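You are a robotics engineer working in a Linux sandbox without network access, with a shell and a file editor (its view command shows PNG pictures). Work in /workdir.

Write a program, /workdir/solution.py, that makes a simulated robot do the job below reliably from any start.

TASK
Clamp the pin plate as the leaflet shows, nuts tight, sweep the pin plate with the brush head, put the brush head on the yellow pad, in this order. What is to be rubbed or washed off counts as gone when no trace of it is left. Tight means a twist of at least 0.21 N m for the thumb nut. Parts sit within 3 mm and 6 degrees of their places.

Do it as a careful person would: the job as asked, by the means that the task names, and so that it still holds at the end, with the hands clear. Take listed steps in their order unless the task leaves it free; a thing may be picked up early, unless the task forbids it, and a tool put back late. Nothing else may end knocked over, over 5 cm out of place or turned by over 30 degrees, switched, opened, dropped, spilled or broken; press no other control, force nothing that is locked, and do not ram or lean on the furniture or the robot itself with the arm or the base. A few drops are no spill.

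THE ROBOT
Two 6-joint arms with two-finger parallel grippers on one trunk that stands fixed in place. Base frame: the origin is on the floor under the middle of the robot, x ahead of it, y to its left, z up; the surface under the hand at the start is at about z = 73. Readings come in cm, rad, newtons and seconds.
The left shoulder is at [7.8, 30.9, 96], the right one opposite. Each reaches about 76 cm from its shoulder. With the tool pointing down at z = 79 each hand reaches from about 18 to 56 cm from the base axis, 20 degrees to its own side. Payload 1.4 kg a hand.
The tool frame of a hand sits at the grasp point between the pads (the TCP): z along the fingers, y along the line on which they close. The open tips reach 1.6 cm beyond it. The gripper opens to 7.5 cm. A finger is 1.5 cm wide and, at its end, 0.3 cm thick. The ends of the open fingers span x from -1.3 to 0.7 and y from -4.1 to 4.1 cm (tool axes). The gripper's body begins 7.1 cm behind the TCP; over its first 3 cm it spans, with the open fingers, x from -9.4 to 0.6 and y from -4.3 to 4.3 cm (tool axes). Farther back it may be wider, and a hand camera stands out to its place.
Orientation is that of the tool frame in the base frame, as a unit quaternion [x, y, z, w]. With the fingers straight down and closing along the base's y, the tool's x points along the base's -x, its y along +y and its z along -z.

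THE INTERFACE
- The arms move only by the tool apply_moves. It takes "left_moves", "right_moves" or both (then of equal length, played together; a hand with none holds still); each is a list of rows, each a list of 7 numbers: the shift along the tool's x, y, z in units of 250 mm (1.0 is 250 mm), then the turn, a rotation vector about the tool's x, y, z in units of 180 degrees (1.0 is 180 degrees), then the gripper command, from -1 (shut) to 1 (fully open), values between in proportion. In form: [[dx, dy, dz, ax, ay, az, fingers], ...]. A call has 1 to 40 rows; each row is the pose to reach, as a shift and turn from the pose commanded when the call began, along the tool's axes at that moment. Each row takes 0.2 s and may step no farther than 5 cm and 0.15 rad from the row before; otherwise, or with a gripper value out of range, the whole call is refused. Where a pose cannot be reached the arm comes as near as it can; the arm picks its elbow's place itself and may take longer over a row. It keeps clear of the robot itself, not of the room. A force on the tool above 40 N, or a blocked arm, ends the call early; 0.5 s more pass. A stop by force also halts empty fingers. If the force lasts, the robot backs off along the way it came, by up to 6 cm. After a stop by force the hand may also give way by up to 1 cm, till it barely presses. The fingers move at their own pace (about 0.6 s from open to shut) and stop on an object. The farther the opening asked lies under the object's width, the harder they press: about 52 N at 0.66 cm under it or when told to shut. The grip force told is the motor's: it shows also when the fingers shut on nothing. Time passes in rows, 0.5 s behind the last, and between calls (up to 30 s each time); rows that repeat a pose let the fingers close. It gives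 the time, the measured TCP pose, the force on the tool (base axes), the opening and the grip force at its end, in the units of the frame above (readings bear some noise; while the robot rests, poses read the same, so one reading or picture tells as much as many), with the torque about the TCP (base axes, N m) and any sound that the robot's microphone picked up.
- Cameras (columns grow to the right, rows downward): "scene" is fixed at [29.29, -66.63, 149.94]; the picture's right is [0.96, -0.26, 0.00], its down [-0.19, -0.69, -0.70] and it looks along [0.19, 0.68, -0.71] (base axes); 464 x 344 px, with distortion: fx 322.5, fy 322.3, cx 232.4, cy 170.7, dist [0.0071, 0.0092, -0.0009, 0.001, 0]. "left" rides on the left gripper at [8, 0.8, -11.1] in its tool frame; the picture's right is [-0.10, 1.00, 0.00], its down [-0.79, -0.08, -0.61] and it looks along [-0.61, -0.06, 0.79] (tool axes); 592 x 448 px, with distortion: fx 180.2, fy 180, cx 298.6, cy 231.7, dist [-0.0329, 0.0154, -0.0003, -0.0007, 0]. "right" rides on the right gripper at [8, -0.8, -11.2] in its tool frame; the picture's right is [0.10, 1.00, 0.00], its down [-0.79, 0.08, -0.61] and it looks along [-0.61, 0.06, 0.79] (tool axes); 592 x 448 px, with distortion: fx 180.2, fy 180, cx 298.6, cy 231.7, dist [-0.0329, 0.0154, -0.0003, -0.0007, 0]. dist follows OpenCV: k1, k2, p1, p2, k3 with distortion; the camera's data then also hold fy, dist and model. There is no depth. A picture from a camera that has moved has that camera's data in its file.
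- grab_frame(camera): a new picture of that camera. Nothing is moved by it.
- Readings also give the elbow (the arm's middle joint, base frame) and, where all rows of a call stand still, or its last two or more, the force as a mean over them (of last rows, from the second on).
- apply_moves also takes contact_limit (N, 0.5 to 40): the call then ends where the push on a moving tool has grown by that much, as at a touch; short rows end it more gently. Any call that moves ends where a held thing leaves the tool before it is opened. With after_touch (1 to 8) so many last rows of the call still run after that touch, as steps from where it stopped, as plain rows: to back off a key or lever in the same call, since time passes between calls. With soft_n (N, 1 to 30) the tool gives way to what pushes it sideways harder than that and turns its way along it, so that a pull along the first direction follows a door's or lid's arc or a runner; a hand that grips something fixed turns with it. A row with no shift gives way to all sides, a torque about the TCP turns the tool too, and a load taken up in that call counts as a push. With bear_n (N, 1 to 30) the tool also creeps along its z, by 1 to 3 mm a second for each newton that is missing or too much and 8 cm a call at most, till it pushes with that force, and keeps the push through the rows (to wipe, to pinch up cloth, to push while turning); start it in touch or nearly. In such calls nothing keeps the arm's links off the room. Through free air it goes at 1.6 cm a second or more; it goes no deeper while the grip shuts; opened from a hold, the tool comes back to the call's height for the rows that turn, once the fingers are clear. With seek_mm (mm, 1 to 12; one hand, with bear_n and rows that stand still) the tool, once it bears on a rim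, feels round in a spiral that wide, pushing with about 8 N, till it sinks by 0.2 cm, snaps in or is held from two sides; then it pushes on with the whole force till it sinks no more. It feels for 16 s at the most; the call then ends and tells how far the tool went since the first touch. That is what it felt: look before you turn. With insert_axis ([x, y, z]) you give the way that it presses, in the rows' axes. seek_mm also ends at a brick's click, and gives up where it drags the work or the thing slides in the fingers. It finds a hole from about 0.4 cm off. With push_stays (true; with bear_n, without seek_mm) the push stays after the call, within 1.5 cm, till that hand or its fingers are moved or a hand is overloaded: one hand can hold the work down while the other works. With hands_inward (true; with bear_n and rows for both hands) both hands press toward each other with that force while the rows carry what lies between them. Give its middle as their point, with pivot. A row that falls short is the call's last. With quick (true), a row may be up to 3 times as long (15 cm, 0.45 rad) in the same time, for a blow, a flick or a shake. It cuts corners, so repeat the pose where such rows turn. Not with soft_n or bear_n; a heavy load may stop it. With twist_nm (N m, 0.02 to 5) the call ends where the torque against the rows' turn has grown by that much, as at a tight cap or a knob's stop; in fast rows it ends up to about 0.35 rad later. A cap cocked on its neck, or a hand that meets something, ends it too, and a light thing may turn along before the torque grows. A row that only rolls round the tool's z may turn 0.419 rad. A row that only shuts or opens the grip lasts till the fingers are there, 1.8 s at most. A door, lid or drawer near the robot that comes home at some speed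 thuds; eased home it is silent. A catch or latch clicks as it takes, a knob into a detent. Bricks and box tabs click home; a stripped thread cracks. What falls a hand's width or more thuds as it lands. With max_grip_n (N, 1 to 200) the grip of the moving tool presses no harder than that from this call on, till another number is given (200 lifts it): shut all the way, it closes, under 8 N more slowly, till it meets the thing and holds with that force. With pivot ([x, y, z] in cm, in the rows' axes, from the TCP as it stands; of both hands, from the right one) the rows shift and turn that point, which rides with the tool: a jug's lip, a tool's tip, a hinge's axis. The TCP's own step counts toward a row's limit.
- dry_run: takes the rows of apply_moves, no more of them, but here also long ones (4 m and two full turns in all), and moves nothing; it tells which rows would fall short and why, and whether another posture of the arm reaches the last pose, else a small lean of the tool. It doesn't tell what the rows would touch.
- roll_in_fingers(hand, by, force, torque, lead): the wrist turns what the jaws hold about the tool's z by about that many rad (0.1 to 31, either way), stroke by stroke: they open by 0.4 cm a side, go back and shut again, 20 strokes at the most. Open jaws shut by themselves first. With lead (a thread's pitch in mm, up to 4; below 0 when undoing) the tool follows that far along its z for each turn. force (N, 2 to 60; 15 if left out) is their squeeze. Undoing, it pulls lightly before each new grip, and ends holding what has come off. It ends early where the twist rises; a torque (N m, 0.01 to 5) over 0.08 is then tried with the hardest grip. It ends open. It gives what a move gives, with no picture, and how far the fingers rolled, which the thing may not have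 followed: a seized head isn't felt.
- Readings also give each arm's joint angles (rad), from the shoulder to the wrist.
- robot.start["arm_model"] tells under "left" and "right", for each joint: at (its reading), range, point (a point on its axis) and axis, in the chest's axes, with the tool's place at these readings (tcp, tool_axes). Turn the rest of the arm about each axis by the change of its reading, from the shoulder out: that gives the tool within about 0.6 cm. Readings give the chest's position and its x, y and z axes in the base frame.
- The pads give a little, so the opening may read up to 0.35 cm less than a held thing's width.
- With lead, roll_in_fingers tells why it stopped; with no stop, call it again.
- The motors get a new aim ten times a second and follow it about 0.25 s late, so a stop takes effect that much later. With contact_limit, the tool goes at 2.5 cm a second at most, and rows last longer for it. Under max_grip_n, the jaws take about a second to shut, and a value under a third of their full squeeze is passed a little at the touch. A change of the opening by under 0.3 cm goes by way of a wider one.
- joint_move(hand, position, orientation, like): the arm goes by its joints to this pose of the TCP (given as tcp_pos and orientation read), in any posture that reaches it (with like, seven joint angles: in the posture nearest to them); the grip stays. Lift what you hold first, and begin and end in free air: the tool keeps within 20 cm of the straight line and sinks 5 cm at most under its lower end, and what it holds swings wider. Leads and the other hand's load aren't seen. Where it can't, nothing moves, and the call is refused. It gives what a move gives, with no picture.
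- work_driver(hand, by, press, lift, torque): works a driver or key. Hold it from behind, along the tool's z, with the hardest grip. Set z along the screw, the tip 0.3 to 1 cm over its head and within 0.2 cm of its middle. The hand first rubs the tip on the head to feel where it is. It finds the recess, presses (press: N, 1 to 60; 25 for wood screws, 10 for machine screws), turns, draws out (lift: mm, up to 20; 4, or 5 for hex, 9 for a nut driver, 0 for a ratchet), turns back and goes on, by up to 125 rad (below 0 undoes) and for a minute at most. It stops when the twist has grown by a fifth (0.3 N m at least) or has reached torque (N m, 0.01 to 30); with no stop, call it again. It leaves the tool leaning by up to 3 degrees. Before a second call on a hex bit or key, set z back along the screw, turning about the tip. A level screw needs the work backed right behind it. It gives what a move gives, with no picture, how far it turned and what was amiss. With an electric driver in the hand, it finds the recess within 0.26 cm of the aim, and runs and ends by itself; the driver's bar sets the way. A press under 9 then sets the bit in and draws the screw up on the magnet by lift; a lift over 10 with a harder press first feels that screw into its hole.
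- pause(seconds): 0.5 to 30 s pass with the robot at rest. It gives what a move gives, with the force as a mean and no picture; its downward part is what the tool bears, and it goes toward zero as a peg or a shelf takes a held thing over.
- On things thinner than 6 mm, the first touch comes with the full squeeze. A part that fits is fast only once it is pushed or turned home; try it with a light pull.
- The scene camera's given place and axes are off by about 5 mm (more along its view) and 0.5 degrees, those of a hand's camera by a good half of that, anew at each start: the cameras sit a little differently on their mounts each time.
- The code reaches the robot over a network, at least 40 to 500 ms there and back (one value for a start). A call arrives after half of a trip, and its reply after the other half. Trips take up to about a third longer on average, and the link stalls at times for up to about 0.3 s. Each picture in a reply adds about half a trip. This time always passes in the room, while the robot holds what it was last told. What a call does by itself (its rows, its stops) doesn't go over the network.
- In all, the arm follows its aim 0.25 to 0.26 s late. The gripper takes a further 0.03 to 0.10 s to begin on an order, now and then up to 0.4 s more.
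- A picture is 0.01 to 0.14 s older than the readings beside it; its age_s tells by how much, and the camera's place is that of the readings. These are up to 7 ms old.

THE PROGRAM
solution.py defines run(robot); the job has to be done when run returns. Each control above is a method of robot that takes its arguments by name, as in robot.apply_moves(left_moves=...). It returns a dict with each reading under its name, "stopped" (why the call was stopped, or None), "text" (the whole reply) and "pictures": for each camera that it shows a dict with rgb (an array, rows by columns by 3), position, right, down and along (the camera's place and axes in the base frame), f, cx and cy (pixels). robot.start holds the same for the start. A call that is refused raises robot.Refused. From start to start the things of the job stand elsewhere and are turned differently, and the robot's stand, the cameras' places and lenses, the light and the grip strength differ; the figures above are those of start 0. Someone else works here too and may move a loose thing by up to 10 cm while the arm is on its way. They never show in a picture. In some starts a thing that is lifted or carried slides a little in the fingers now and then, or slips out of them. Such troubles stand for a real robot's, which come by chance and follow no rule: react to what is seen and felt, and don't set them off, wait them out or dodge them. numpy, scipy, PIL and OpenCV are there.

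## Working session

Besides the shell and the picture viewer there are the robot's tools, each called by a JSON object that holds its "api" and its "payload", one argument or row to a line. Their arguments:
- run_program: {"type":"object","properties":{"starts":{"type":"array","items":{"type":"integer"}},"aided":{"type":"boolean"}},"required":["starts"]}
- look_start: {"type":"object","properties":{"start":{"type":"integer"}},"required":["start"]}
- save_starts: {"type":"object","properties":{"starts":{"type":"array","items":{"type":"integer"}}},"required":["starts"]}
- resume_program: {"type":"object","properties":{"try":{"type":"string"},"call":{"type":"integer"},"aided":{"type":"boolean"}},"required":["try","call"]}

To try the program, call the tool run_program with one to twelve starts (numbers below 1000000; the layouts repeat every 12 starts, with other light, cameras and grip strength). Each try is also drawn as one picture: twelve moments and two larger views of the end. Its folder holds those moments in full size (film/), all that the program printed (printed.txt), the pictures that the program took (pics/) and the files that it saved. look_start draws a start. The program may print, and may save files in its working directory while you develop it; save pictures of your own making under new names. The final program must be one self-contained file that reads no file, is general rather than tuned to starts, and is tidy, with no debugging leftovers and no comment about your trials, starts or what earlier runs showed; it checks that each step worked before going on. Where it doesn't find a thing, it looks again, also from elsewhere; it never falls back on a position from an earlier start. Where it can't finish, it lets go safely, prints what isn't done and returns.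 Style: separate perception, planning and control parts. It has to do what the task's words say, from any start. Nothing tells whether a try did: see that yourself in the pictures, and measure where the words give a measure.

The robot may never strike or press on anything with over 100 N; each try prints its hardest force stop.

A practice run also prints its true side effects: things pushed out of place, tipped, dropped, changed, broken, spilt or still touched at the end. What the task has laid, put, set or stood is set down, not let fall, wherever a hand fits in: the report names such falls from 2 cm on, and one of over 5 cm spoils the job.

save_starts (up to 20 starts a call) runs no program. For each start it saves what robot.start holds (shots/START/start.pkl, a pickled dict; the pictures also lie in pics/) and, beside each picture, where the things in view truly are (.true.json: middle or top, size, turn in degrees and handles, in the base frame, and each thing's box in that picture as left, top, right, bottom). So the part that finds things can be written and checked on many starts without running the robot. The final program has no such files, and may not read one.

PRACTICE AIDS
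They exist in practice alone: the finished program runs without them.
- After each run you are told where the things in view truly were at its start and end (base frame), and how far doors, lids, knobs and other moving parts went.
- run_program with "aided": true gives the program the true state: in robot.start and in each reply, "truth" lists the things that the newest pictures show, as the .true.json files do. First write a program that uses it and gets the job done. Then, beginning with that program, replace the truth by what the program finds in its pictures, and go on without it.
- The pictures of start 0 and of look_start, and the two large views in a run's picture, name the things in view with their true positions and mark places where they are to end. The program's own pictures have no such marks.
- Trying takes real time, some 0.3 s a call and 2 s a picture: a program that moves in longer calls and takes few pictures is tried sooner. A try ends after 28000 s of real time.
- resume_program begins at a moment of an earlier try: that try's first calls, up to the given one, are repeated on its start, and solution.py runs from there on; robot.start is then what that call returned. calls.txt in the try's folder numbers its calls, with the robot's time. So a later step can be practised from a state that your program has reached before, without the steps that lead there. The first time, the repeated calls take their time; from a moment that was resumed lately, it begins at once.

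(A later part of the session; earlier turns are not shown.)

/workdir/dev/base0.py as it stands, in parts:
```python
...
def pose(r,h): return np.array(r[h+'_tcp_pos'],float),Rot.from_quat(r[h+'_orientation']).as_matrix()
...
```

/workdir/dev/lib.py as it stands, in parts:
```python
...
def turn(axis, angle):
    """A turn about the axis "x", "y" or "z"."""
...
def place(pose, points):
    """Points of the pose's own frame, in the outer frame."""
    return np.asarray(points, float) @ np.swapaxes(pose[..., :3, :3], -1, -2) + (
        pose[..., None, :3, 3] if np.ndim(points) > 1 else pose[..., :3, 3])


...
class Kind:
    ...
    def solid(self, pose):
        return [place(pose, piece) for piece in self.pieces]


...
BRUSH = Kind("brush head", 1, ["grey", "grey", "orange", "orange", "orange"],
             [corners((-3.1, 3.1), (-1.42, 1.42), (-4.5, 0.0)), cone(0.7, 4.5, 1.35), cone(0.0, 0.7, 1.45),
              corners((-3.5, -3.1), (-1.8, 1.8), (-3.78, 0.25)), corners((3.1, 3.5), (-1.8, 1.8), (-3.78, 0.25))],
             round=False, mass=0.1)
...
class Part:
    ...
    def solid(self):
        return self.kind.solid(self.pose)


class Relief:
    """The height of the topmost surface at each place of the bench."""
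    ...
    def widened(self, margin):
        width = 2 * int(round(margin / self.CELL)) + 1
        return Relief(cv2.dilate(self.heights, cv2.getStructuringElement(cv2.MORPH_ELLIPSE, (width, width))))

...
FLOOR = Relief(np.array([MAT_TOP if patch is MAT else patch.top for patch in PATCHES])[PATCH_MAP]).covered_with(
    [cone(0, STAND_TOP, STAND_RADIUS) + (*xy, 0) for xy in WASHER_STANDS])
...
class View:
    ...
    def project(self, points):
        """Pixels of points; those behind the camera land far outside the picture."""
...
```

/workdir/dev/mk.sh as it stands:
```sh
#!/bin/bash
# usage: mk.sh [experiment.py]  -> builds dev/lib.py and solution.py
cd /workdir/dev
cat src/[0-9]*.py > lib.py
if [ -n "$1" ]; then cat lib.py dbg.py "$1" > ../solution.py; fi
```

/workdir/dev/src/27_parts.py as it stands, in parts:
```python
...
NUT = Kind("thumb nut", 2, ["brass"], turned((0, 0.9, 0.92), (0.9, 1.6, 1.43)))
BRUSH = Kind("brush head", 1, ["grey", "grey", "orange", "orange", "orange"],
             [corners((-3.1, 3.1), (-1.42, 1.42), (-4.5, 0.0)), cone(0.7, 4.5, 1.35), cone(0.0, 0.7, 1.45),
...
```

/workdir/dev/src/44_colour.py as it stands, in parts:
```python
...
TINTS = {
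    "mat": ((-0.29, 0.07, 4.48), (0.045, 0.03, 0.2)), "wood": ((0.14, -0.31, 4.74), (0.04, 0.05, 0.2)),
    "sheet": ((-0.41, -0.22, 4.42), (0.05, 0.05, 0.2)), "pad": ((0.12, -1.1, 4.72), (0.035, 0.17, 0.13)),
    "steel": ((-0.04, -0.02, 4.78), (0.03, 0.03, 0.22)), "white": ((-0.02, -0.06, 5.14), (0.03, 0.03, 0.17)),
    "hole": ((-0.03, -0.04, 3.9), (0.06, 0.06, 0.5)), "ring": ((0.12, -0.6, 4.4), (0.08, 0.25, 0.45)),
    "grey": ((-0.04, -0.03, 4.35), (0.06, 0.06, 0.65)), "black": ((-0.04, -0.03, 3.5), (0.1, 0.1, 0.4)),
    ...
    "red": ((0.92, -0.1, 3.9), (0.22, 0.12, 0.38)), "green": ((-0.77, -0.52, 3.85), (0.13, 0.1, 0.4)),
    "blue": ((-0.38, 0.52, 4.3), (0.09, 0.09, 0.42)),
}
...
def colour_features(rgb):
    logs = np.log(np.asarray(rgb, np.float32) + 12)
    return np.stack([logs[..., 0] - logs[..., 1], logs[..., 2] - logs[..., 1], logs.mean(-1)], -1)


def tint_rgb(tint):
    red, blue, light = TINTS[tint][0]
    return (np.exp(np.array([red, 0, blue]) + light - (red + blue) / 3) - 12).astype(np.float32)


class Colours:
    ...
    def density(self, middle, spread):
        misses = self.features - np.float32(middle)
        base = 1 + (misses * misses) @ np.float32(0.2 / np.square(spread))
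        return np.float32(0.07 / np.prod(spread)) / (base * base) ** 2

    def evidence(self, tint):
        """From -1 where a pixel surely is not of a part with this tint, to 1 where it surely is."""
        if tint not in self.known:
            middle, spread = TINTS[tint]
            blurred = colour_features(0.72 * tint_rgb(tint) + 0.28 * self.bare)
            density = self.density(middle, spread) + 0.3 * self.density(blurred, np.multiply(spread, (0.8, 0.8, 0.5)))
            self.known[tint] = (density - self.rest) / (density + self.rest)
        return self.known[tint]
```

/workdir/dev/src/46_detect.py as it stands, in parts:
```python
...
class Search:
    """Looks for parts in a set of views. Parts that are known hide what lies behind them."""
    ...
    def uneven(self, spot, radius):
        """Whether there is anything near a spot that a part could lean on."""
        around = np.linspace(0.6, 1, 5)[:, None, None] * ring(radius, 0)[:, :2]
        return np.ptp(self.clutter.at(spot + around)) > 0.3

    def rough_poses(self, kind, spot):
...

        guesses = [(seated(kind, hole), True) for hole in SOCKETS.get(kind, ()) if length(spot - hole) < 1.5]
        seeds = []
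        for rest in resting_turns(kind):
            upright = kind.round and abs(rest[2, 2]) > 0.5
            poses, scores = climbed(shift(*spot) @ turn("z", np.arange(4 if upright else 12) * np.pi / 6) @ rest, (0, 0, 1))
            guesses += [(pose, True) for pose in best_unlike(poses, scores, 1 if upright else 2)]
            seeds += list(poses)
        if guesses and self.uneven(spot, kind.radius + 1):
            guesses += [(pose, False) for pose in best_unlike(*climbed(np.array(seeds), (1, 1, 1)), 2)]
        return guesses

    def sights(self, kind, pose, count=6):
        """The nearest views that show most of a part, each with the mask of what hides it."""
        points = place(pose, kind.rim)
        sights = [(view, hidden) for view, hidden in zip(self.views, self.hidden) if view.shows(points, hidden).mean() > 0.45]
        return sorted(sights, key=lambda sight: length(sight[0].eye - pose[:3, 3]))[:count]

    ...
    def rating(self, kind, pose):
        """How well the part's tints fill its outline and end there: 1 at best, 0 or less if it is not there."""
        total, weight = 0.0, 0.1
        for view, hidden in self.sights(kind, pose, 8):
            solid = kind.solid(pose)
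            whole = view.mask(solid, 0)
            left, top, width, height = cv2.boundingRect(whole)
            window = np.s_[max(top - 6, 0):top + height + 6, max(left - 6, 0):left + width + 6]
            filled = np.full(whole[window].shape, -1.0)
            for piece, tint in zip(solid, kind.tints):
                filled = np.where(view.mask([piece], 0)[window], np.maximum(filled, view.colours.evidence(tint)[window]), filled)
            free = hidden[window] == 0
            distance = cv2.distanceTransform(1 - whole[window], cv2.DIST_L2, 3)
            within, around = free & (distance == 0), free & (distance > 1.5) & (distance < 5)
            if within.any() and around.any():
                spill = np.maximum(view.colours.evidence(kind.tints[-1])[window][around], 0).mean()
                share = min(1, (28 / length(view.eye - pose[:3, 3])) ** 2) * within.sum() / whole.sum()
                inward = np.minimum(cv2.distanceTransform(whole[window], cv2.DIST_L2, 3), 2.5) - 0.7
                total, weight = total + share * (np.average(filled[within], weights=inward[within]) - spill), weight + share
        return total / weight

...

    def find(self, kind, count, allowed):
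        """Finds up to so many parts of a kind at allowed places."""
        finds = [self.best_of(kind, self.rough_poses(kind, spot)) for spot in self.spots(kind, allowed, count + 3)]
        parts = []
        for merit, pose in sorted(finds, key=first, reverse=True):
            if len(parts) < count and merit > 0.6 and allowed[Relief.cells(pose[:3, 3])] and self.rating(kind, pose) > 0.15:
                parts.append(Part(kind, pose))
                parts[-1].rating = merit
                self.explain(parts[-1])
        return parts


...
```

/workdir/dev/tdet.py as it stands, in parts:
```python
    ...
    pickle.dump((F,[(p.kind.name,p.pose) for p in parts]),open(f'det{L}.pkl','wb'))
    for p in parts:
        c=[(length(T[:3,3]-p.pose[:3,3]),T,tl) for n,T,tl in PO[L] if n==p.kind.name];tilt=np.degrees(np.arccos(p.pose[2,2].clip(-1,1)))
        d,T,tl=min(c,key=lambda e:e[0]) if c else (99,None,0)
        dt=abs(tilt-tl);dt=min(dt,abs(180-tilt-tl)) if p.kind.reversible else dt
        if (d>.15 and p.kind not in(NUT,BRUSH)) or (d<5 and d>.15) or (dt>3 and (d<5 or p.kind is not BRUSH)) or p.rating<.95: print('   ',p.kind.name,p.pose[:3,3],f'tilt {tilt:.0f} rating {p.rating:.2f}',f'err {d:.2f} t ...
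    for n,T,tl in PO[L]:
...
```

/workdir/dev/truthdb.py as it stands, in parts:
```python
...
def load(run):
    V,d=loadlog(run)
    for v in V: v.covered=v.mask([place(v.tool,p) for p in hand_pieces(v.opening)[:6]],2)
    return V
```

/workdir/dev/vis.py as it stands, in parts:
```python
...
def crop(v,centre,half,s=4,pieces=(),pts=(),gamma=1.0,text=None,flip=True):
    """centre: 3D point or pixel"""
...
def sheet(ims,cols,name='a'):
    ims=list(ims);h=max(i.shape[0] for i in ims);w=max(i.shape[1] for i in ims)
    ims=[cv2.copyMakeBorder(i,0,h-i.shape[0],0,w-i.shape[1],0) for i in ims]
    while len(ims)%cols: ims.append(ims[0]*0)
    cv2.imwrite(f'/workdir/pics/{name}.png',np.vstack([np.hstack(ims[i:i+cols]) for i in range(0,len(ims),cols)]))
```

View /workdir/pics/a.png

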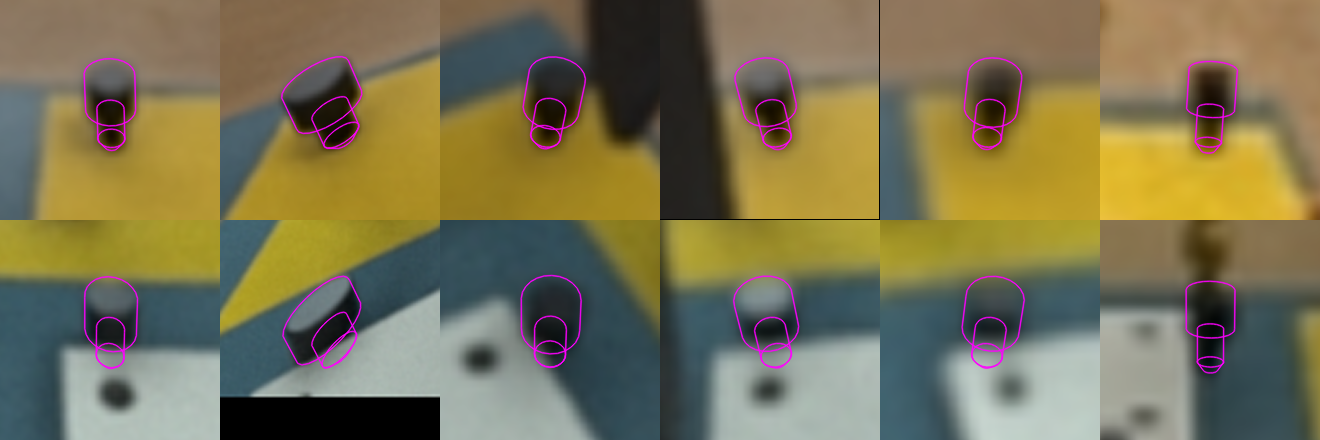

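```bash
cd /workdir/dev; python - <<'E'
s=open('src/44_colour.py').read()
a=s.index('            blurred = colour_features');b=s.index('            self.known[tint] =')
s=s[:a]+'''            density = self.density(middle, spread)
            for share, weight in ((0.78, 0.25), (0.55, 0.04)):
                blurred = colour_features(share * tint_rgb(tint) + (1 - share) * self.bare)
                density += weight * self.density(blurred, np.multiply(spread, (0.8, 0.9, 0.5)))
            if tint == "black":
                density += 0.15 * self.density(*TINTS["sheen"])
'''+s[b:]
s=s.replace('''    "blue": ((-0.38, 0.52, 4.3), (0.09, 0.09, 0.42)),''','''    "blue": ((-0.38, 0.52, 4.3), (0.09, 0.09, 0.42)), "sheen": ((-0.04, -0.02, 4.25), (0.06, 0.06, 0.27)),''')
open('src/44_colour.py','w').write(s)
s=open('src/46_detect.py').read()
s=s.replace('''    def find(self, kind, count, allowed):
        """Finds up to so many parts of a kind at allowed places."""
''','''    def find(self, kind, count, region):
        """Finds up to so many parts of a kind in a region."""
        allowed = region & (Relief(self.clutter.heights - self.support.heights).widened(0.5).heights < 0.1)
''')
open('src/46_detect.py','w').write(s)
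E
./mk.sh;export OMP_NUM_THREADS=1; python tdet.py 0 1 2 3 4 5 > a.txt 2>&1 & python tdet.py 6 7 8 9 10 11 > b.txt 2>&1; wait; cat a.txt b.txt
cat > t.py <<'E'
from tdet import *
ims=[]
for L in range(12):
    V=load(f'011_start{24+L}');F,ps=pickle.load(open(f'det{L}.pkl','rb'));S=Search(V,FLOOR);k=BRUSH;T=ps[0][1];print(L,T[:3,3],T[:3,2],T[:3,0])
    for v,hid in S.sights(k,T)[:2]:
        h=np.ptp(v.project(place(T,k.vertices)),axis=0).max()*.6
        ims.append(crop(v,T[:3,3],h,110/h,pieces=k.solid(T),text=L))
sheet(ims,6)
E
python t.py
```

```text
L 0 18 21.2s [ 29.19 -18.48   0.  ] [ 15.18 -45.33   3.  ] min rating 1.17
L 1 18 23.9s [ 21.7  -20.63   0.  ] [ 15.55 -44.95   3.  ] min rating 1.05
    buffer sleeve [  8.7  -43.47   1.16] tilt 105 rating 1.37 err 0.47 true tilt 90
L 2 18 22.2s [ 25.45 -12.75   0.  ] [ 15.93 -44.95   3.  ] min rating 1.19
L 3 18 20.2s [ 29.2  -11.88   0.  ] [ 15.55 -44.95   3.  ] min rating 1.08
    strap clamp [  2.73 -38.77   1.41] tilt 6 rating 1.37 err 0.07 true tilt 0
L 4 18 21.4s [ 27.33 -15.38   0.  ] [ 15.93 -44.95   3.  ] min rating 1.08
L 5 18 20.2s [ 21.7  -16.73   0.  ] [ 15.93 -45.33   3.  ] min rating 1.07
    strap clamp [ 16.62 -36.26   0.68] tilt 8 rating 1.27 err 0.13 true tilt 0
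    buffer sleeve [ 10.95 -37.3    2.23] tilt 4 rating 1.41 err 0.14 true tilt 0
    rest button [-10.59  48.06   1.38] tilt 154 rating 1.07 no truth
    MISSED rest button [17.8 17.9  1.2] 0
L 6 17 21.8s [ 23.95 -14.62   0.  ] [ 15.18 -44.95   3.  ] min rating 1.22
    MISSED rest button [10.7 37.6  2. ] 0
L 7 18 22.3s [ 22.83 -16.45   0.  ] [ 15.93 -45.33   3.  ] min rating 0.87
    strap clamp [ 14.06 -13.17   0.93] tilt 150 rating 1.43 err 0.31 true tilt 36
    rest button [11.94 24.8   1.94] tilt 5 rating 1.13 err 0.07 true tilt 0
    rest button [ 2.34 34.98  2.05] tilt 0 rating 0.87 err 0.07 true tilt 8
L 8 18 23.4s [ 23.2  -15.35   0.  ] [ 15.55 -45.33   3.  ] min rating 1.12
L 9 18 23.9s [ 25.08 -18.7    0.  ] [ 15.55 -44.95   3.  ] min rating 1.06
    buffer sleeve [ 17.64 -21.19   1.38] tilt 5 rating 1.37 err 0.10 true tilt 0
    thick washer [ -9.87 -26.51   2.04] tilt 18 rating 1.43 err 0.24 true tilt 0
L 10 18 21.7s [ 26.18 -14.29   0.  ] [ 15.55 -45.33   3.  ] min rating 1.18
L 11 18 21.3s [ 27.7  -16.11   0.  ] [ 15.55 -45.33   3.  ] min rating 1.15
0 [-2.24 40.59  5.31] [0. 0. 1.] [ 1.    0.04 -0.  ]
1 [16.82 -0.83  4.51] [ 0. -0.  1.] [ 0.04 -1.   -0.  ]
2 [20.19  7.57  1.81] [ 0.9   0.43 -0.  ] [-0.43  0.9   0.  ]
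3 [13.32  8.25  5.3 ] [0. 0. 1.] [-0.84 -0.54  0.  ]
4 [ 8.8  33.79  5.31] [0. 0. 1.] [-0.69 -0.72  0.  ]
5 [-8.35 48.01  1.81] [-0.43  0.9  -0.  ] [-0.9  -0.43 -0.  ]
6 [12.22 19.57  5.31] [-0.  0.  1.] [-0.09 -1.    0.  ]
7 [16.15 15.67  4.92] [0.14 0.   0.99] [-0.91 -0.39  0.13]
8 [ 5.95 20.37  5.33] [0.01 0.   1.  ] [-0.8  -0.6   0.01]
9 [ 6.74 27.57  5.32] [ 0.01 -0.    1.  ] [-0.91 -0.42  0.  ]
10 [12.43 30.32  5.3 ] [ 0. -0.  1.] [ 0.8 -0.6 -0. ]
11 [19.22 19.06  4.51] [-0. -0.  1.] [-0.18  0.98  0.  ]
```

View /workdir/pics/a.png

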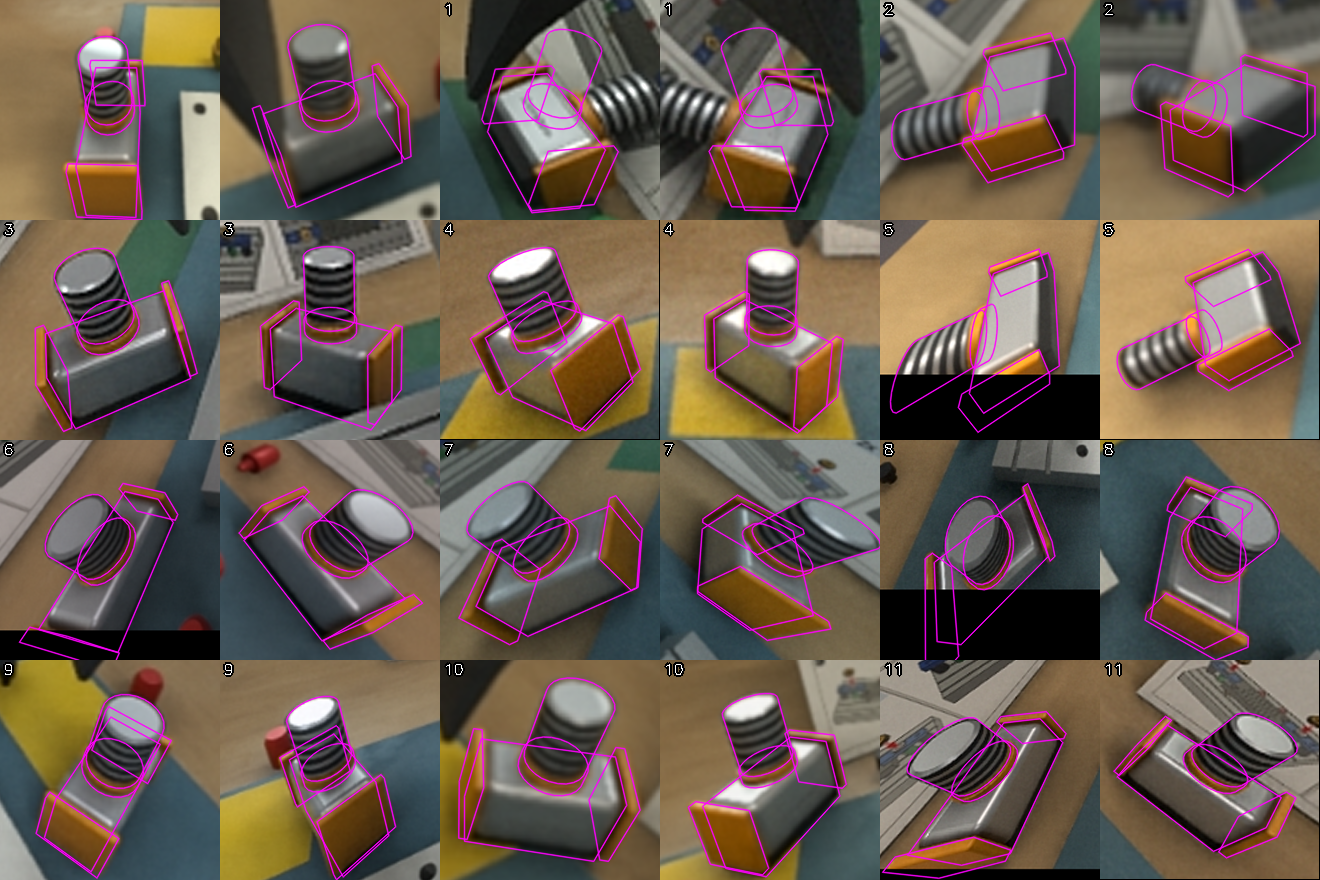

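```bash
cd /workdir/dev; python - <<'E'
s=open('src/44_colour.py').read()
s=s.replace("np.multiply(spread, (0.8, 0.9, 0.5))","np.maximum(np.multiply(spread, (0.8, 0.9, 0.55)), (0, 0.18, 0))")
s=s.replace("((0.78, 0.25), (0.55, 0.04))","((0.78, 0.3), (0.55, 0.1))")
s=s.replace('''    "blue": (''','''    "collar": ((0.32, -0.7, 4.3), (0.06, 0.22, 0.34)),
    "blue": (''')
open('src/44_colour.py','w').write(s)
s=open('src/27_parts.py').read()
s=s.replace('["grey", "grey", "orange", "orange", "orange"]','["grey", "grey", "collar", "orange", "orange"]')
open('src/27_parts.py','w').write(s)
s=open('src/46_detect.py').read()
s=s.replace("        total, weight = 0.0, 0.1\n","        total, weight = 0.0, 0.35\n")
s=s.replace('''        if guesses and self.uneven(spot, kind.radius + 1):
''','''        if guesses and self.uneven(spot, kind.radius + 1):
            if not kind.round:
                seeds += list(guesses[0][0] @ turn("x", np.arange(24) * np.pi / 12))
''')
s=s.replace("(1, 1, 1)), 2)]","(1, 1, 1)), 2 if kind.round else 3)]")
open('src/46_detect.py','w').write(s)
s=open('tdet.py').read()
s=s.replace("p.rating<.95","p.rating<.85").replace("    for p in parts:\n","    print('    brush',parts[0].pose[:3,3],parts[0].pose[:3,2]) if L in(1,2,5,7) else 0\n    for p in parts:\n")
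open('tdet.py','w').write(s)
E
./mk.sh;export OMP_NUM_THREADS=1; python tdet.py 0 1 2 3 4 5 > a.txt 2>&1 & python tdet.py 6 7 8 9 10 11 > b.txt 2>&1; wait; cat a.txt b.txt
```

```text
L 0 18 24.0s [ 29.19 -18.48   0.  ] [ 15.55 -45.33   3.  ] min rating 1.14
L 1 18 25.5s [ 21.7  -20.63   0.  ] [ 15.55 -44.95   3.  ] min rating 0.96
    brush [18.61 -0.5   3.55] [0.87 0.08 0.49]
    strap clamp [ 19.37 -27.42   0.6 ] tilt 3 rating 1.54 err 0.04 true tilt 0
    buffer sleeve [  8.77 -43.54   1.1 ] tilt 77 rating 1.29 err 0.38 true tilt 90
    thick washer [ -9.85 -26.5    2.01] tilt 21 rating 1.27 err 0.21 true tilt 0
L 2 18 24.7s [ 25.08 -12.75   0.  ] [ 15.93 -44.95   3.  ] min rating 0.93
    brush [20.17  7.62  1.63] [ 0.9   0.44 -0.07]
    thumb nut [  3.42 -40.21   1.56] tilt 7 rating 1.28 no truth
L 3 18 22.7s [ 29.2  -11.88   0.  ] [ 15.55 -44.95   3.  ] min rating 1.06
L 4 18 25.2s [ 27.33 -15.38   0.  ] [ 15.93 -44.95   3.  ] min rating 1.06
L 5 17 24.7s [ 21.7  -16.73   0.  ] [ 15.93 -44.95   3.  ] min rating 0.65
    brush [  9.21 -26.81   1.74] [0.01 0.   1.  ]
    strap clamp [ 16.64 -36.27   0.66] tilt 172 rating 1.22 err 0.11 true tilt 0
    buffer sleeve [ 10.95 -37.31   2.24] tilt 3 rating 1.34 err 0.15 true tilt 0
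    rest button [-10.73  51.06   1.2 ] tilt 0 rating 0.65 no truth
    MISSED rest button [17.8 17.9  1.2] 0
L 6 18 24.8s [ 23.95 -14.62   0.  ] [ 15.18 -44.95   3.  ] min rating 0.87
L 7 18 24.9s [ 22.83 -16.45   0.  ] [ 15.93 -44.95   3.  ] min rating 0.84
    brush [16.16 15.67  4.92] [0.14 0.   0.99]
    strap clamp [ 14.05 -13.17   0.93] tilt 30 rating 1.40 err 0.30 true tilt 36
    rest button [ 2.39 35.05  2.09] tilt 9 rating 0.84 err 0.13 true tilt 8
    thick washer [ -9.86 -26.51   1.98] tilt 21 rating 1.38 err 0.18 true tilt 0
L 8 18 24.5s [ 23.2  -15.35   0.  ] [ 15.55 -45.33   3.  ] min rating 1.13
L 9 18 26.6s [ 25.08 -18.7    0.  ] [ 15.93 -44.95   3.  ] min rating 1.08
    buffer sleeve [ 17.64 -21.19   1.39] tilt 5 rating 1.33 err 0.11 true tilt 0
    thick washer [ -9.87 -26.51   2.03] tilt 17 rating 1.42 err 0.24 true tilt 0
L 10 18 26.0s [ 26.18 -14.29   0.  ] [ 15.55 -45.33   3.  ] min rating 1.15
L 11 18 26.0s [ 27.7  -16.11   0.  ] [ 15.55 -45.33   3.  ] min rating 1.13
```

```bash
cd /workdir/dev; ls; wc -l src/*; cat mk.sh; cat src/00_head.py src/10_geometry.py src/20_bench.py src/25_hand.py
```

```text
a.txt
b.txt
ba.py
ba2.py
base0.py
col.py
cols.pkl
db.pkl
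dbg.py
det0.pkl
det1.pkl
det10.pkl
det11.pkl
det2.pkl
det3.pkl
det4.pkl
det5.pkl
det6.pkl
det7.pkl
det8.pkl
det9.pkl
e1.py
e2.py
e3.py
e4.py
fithand.py
fitparts.py
fitshape.py
fr.py
fr2.py
kerr.py
kerr2.py
kin0.py
leaf.py
lib.py
mk.sh
phys.py
po.pkl
poses.pkl
src
t.py
tdet.py
truthdb.py
util.py
vis.py
x.py
   12 src/00_head.py
   96 src/10_geometry.py
   96 src/20_bench.py
   27 src/25_hand.py
   81 src/27_parts.py
   45 src/28_relief.py
   61 src/30_kinematics.py
  307 src/40_view.py
   75 src/42_outline.py
   94 src/44_colour.py
  220 src/46_detect.py
   84 src/70_arm.py
 1198 total
#!/bin/bash
# usage: mk.sh [experiment.py]  -> builds dev/lib.py and solution.py
cd /workdir/dev
cat src/[0-9]*.py > lib.py
if [ -n "$1" ]; then cat lib.py dbg.py "$1" > ../solution.py; fi
"""Clamps the pin plate as the leaflet shows, sweeps it, and puts the brush head on the pad."""

import functools
import itertools
from dataclasses import dataclass, field

import cv2
import numpy as np
from scipy.spatial import ConvexHull
from scipy.spatial.transform import Rotation
from scipy.stats import qmc

# --------------------------------------------------------------------------------------
# Geometry. Lengths are in cm, angles in rad, poses are 4 x 4 matrices (or stacks of them).
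# --------------------------------------------------------------------------------------

UP = np.array([0.0, 0.0, 1.0])


def first(entry):
    return entry[0]


def unit(vector):
    vector = np.asarray(vector, float)
    return vector / (np.linalg.norm(vector, axis=-1, keepdims=True) + 1e-12)


def length(vector):
    return np.linalg.norm(vector, axis=-1)


def shift(x=0.0, y=0.0, z=0.0):
    x, y, z = np.broadcast_arrays(x, y, z)
    pose = np.tile(np.eye(4), x.shape + (1, 1))
    pose[..., :3, 3] = np.stack([x, y, z], -1)
    return pose


def turn(axis, angle):
    """A turn about the axis "x", "y" or "z"."""
    angle = np.asarray(angle, float)
    i, j = {"x": (1, 2), "y": (2, 0), "z": (0, 1)}[axis]
    pose = np.tile(np.eye(4), angle.shape + (1, 1))
    pose[..., i, i] = pose[..., j, j] = np.cos(angle)
    pose[..., j, i] = np.sin(angle)
    pose[..., i, j] = -np.sin(angle)
    return pose


def make_pose(position, rotation):
    pose = np.eye(4)
    pose[:3, :3], pose[:3, 3] = rotation, position
    return pose


def rotation_of(vector):
    return cv2.Rodrigues(np.array(vector, float))[0]


def vector_of(rotation):
    return Rotation.from_matrix(rotation[..., :3, :3]).as_rotvec()


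def inverse(pose):
    return np.linalg.inv(pose)


def place(pose, points):
    """Points of the pose's own frame, in the outer frame."""
    return np.asarray(points, float) @ np.swapaxes(pose[..., :3, :3], -1, -2) + (
        pose[..., None, :3, 3] if np.ndim(points) > 1 else pose[..., :3, 3])


def nudged(pose, step):
    """The pose shifted by step[:3] and turned about its own origin by step[3:], in outer axes."""
    return make_pose(pose[:3, 3] + step[:3], rotation_of(step[3:]) @ pose[:3, :3])


def step_between(start, end):
    return np.r_[end[:3, 3] - start[:3, 3], vector_of(end[:3, :3] @ start[:3, :3].T)]


def straight_path(start, end, stride, swing):
    """Poses after start up to end, at most stride (cm) and swing (rad) apart."""
    step = step_between(start, end)
    count = int(np.ceil(max(length(step[:3]) / stride, length(step[3:]) / swing, 1e-9)))
    return [nudged(start, step * (k + 1) / count) for k in range(count)]


def tool_turn(heading, lean):
    """The tool with level jaws, its fingers leaning from straight down toward the heading."""
    return turn("z", heading) @ turn("y", np.pi - np.asarray(lean, float))


def wrapped(angle):
    return (angle + np.pi) % (2 * np.pi) - np.pi


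def ring(radius, z, count=24):
    angle = np.arange(count) * 2 * np.pi / count
    return np.c_[radius * np.cos(angle), radius * np.sin(angle), np.full(count, float(z))]


def corners(xs, ys, zs):
    return np.array(list(itertools.product(xs, ys, zs)), float)


# --------------------------------------------------------------------------------------
# What the workplace looks like. The bench frame has its origin on the table under the
# middle of the fixture base, x away from the robot and y along the base.
# --------------------------------------------------------------------------------------

COLOURS = {
    "mat": (62, 98, 108), "wood": (160, 128, 88), "steel": (140, 143, 142), "shade": (70, 78, 78),
    "white": (200, 202, 190), "pad": (200, 170, 30), "sheet": (48, 100, 68), "hole": (50, 50, 50),
    "ring": (190, 160, 70), "floor": (100, 98, 105), "tray": (70, 70, 72),
}
TABLE_HEIGHT = 73.0
MAT_TOP, BASE_TOP, RACK_TOP = 0.8, 3.8, 2.1
BUTTON_HOLES = [(1.5, 5.8), (-1.5, -5.8)]
PIN_HOLES = [(-1.5, 5.8), (1.5, -5.8)]
STOP_HOLES = [(3.9, 2.8), (3.9, -2.8)]
HEEL_HOLES = [(0.0, 13.4), (0.0, -13.4)]
STUDS = [(0.0, 10.2), (0.0, -10.2)]
STUD_RADIUS, STUD_TOP = 0.4, 10.2
LEAFLET_WIDTH, TRAY_TOP = 42.0, 3.0
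WASHER_STANDS, STAND_RADIUS, STAND_TOP = [(-9.9, -21.0), (-9.9, -26.5)], 0.65, 1.6


@dataclass
class Patch:
    """A level rectangle (half: its two half sizes) or disc (half: its radius) of one colour."""
    colour: str
    around: str
    centre: tuple
    half: object
    top: float
    block: bool = False

    def covers(self, xy):
        offset = np.asarray(xy)[..., :2] - self.centre
        return length(offset) < self.half if np.isscalar(self.half) else (np.abs(offset) < self.half).all(-1)

    def rim(self):
        """Points on the rim and its outward normals there."""
        if np.isscalar(self.half):
            outward = ring(1.0, 0.0, 12)
            return (*self.centre, self.top) + self.half * outward, outward
        points, normals = [], []
        for axis, sign in itertools.product((0, 1), (-1, 1)):
            count = int(np.clip(2 * self.half[1 - axis] / 0.9, 0, 60))
            side = np.zeros((count, 3))
            side[:, axis] = sign * self.half[axis]
            side[:, 1 - axis] = np.linspace(-1, 1, count + 2)[1:-1] * self.half[1 - axis]
            points.append(side + (*self.centre, self.top))
            normals.append(np.tile(sign * np.eye(3)[axis], (count, 1)))
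        return np.vstack(points), np.vstack(normals)


TABLE = Patch("wood", "floor", (17.6, 0.0), (40.0, 70.0), 0.0)
SHEET = Patch("sheet", "wood", (9.45, -12.5), (10.0, 19.95), 0.0)
MAT = Patch("mat", "wood", (-2.53, 0.0), (15.97, 42.02), MAT_TOP - 0.1)
PAD = Patch("pad", "mat", (9.0, 34.5), (3.85, 5.1), MAT_TOP)
BASE = Patch("steel", "mat", (0.0, 0.0), (8.0, 15.2), BASE_TOP, True)
RACKS = [Patch("white", "mat", (-2.5, 29.0), (4.3, 7.3), RACK_TOP, True),
         Patch("white", "mat", (1.7, -23.5), (1.6, 4.1), RACK_TOP, True)]
RACK_HOLES = [(-2.5 + x, 29.0 + y) for x in (-3, 3) for y in (-6, 0, 6)]
POST_RACK_HOLES = [(1.7, -21.0), (1.7, -26.0)]
PATCHES = [
    TABLE, SHEET, MAT, PAD, Patch("white", "mat", (-17.3, 0.0), (0.75, 5.55), MAT_TOP), BASE, *RACKS,
    *[Patch("hole", "steel", (x, 0.0), (0.2, 14.5), BASE_TOP) for x in (-6, -3, 3, 6)],
    *[Patch("ring", "steel", xy, 0.93, BASE_TOP) for xy in PIN_HOLES],
    *[Patch("hole", "steel", xy, 0.34, BASE_TOP) for xy in BUTTON_HOLES + STOP_HOLES],
    *[Patch("hole", "steel", xy, 0.45, BASE_TOP) for xy in HEEL_HOLES],
    *[Patch("hole", "white", xy, 0.38, RACK_TOP) for xy in RACK_HOLES],
    *[Patch("hole", "white", xy, 0.46, RACK_TOP) for xy in POST_RACK_HOLES],
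]
BLOCKS = [patch for patch in PATCHES if patch.block]


def patch_at(xy):
    """Index of the uppermost patch at each place."""
    index = np.zeros(np.shape(xy)[:-1], int)
    for k, patch in enumerate(PATCHES):
        index[patch.covers(xy)] = k
    return index


def bench_edges():
    """Edge points, outward normals, the colours inside and outside, and which edges top a wall."""
    rows = []
    for k, patch in enumerate(PATCHES):
        points, normals = patch.rim()
        keep = (patch_at(points - 0.1 * normals) == k) & ((patch is not TABLE) | (normals[:, 0] < 0))
        beyond = patch_at(points + 0.1 * normals)
        for point, normal, other in zip(points[keep], normals[keep], beyond[keep]):
            around = PATCHES[other].colour if PATCHES[other] is SHEET else patch.around
            rows.append((point, normal, COLOURS[patch.colour], COLOURS[around], patch.block))
    return [np.array(column) for column in zip(*rows)]


BENCH_EDGES = bench_edges()

# The hand, as convex pieces in the tool frame. A finger is given by its cross sections,
# each as z, the range in x, and the range in y counted from its pad.
FULL_OPENING = 7.5
FINGERTIP = 1.6
CAMERA_MOUNT = {
    "left": make_pose((8.0, 0.8, -11.11), rotation_of(np.radians((-28.45, -31.40, 91.77)))),
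    "right": make_pose((8.0, -0.8, -11.11), rotation_of(np.radians((-30.53, -27.76, 81.10)))),
}
FINGER_OUTLINE = [(1.57, (-0.59, 0.59), (0, 0.29)), (-0.41, (-2.17, 0.35), (0, 0.76)),
                  (-5.13, (-6.97, 0.75), (0.43, 2.24))]
FINGER_SOLID = [(FINGERTIP, (-0.65, 0.7), (0, 0.32)), (-0.4, (-2.2, 0.7), (0, 0.75)),
                (-7.1, (-9.2, 0.8), (0, 2.8))]
HAND_BODY = [corners((-9.4, 0.8), (-5.0, 5.0), (-10.1, -7.1)),
             corners((-7.5, -1.3), (-3.1, 3.1), (-21.0, -10.1)),
             corners((-1.3, 9.0), (-1.6, 1.6), (-14.0, -11.6)),
             place(shift(8.0, 0.0, -11.1) @ turn("y", -0.66), corners((-2.2, 2.2), (-3.1, 3.1), (-2.8, 0.2)))]


def finger_pieces(opening, sections=FINGER_SOLID):
    levels = [corners(xs, np.add(ys, opening / 2), [z]) for z, xs, ys in sections]
    return [np.vstack(pair) * (1, sign, 1) for sign in (-1, 1) for pair in zip(levels, levels[1:])]


def hand_pieces(opening):
    return finger_pieces(opening) + HAND_BODY
```

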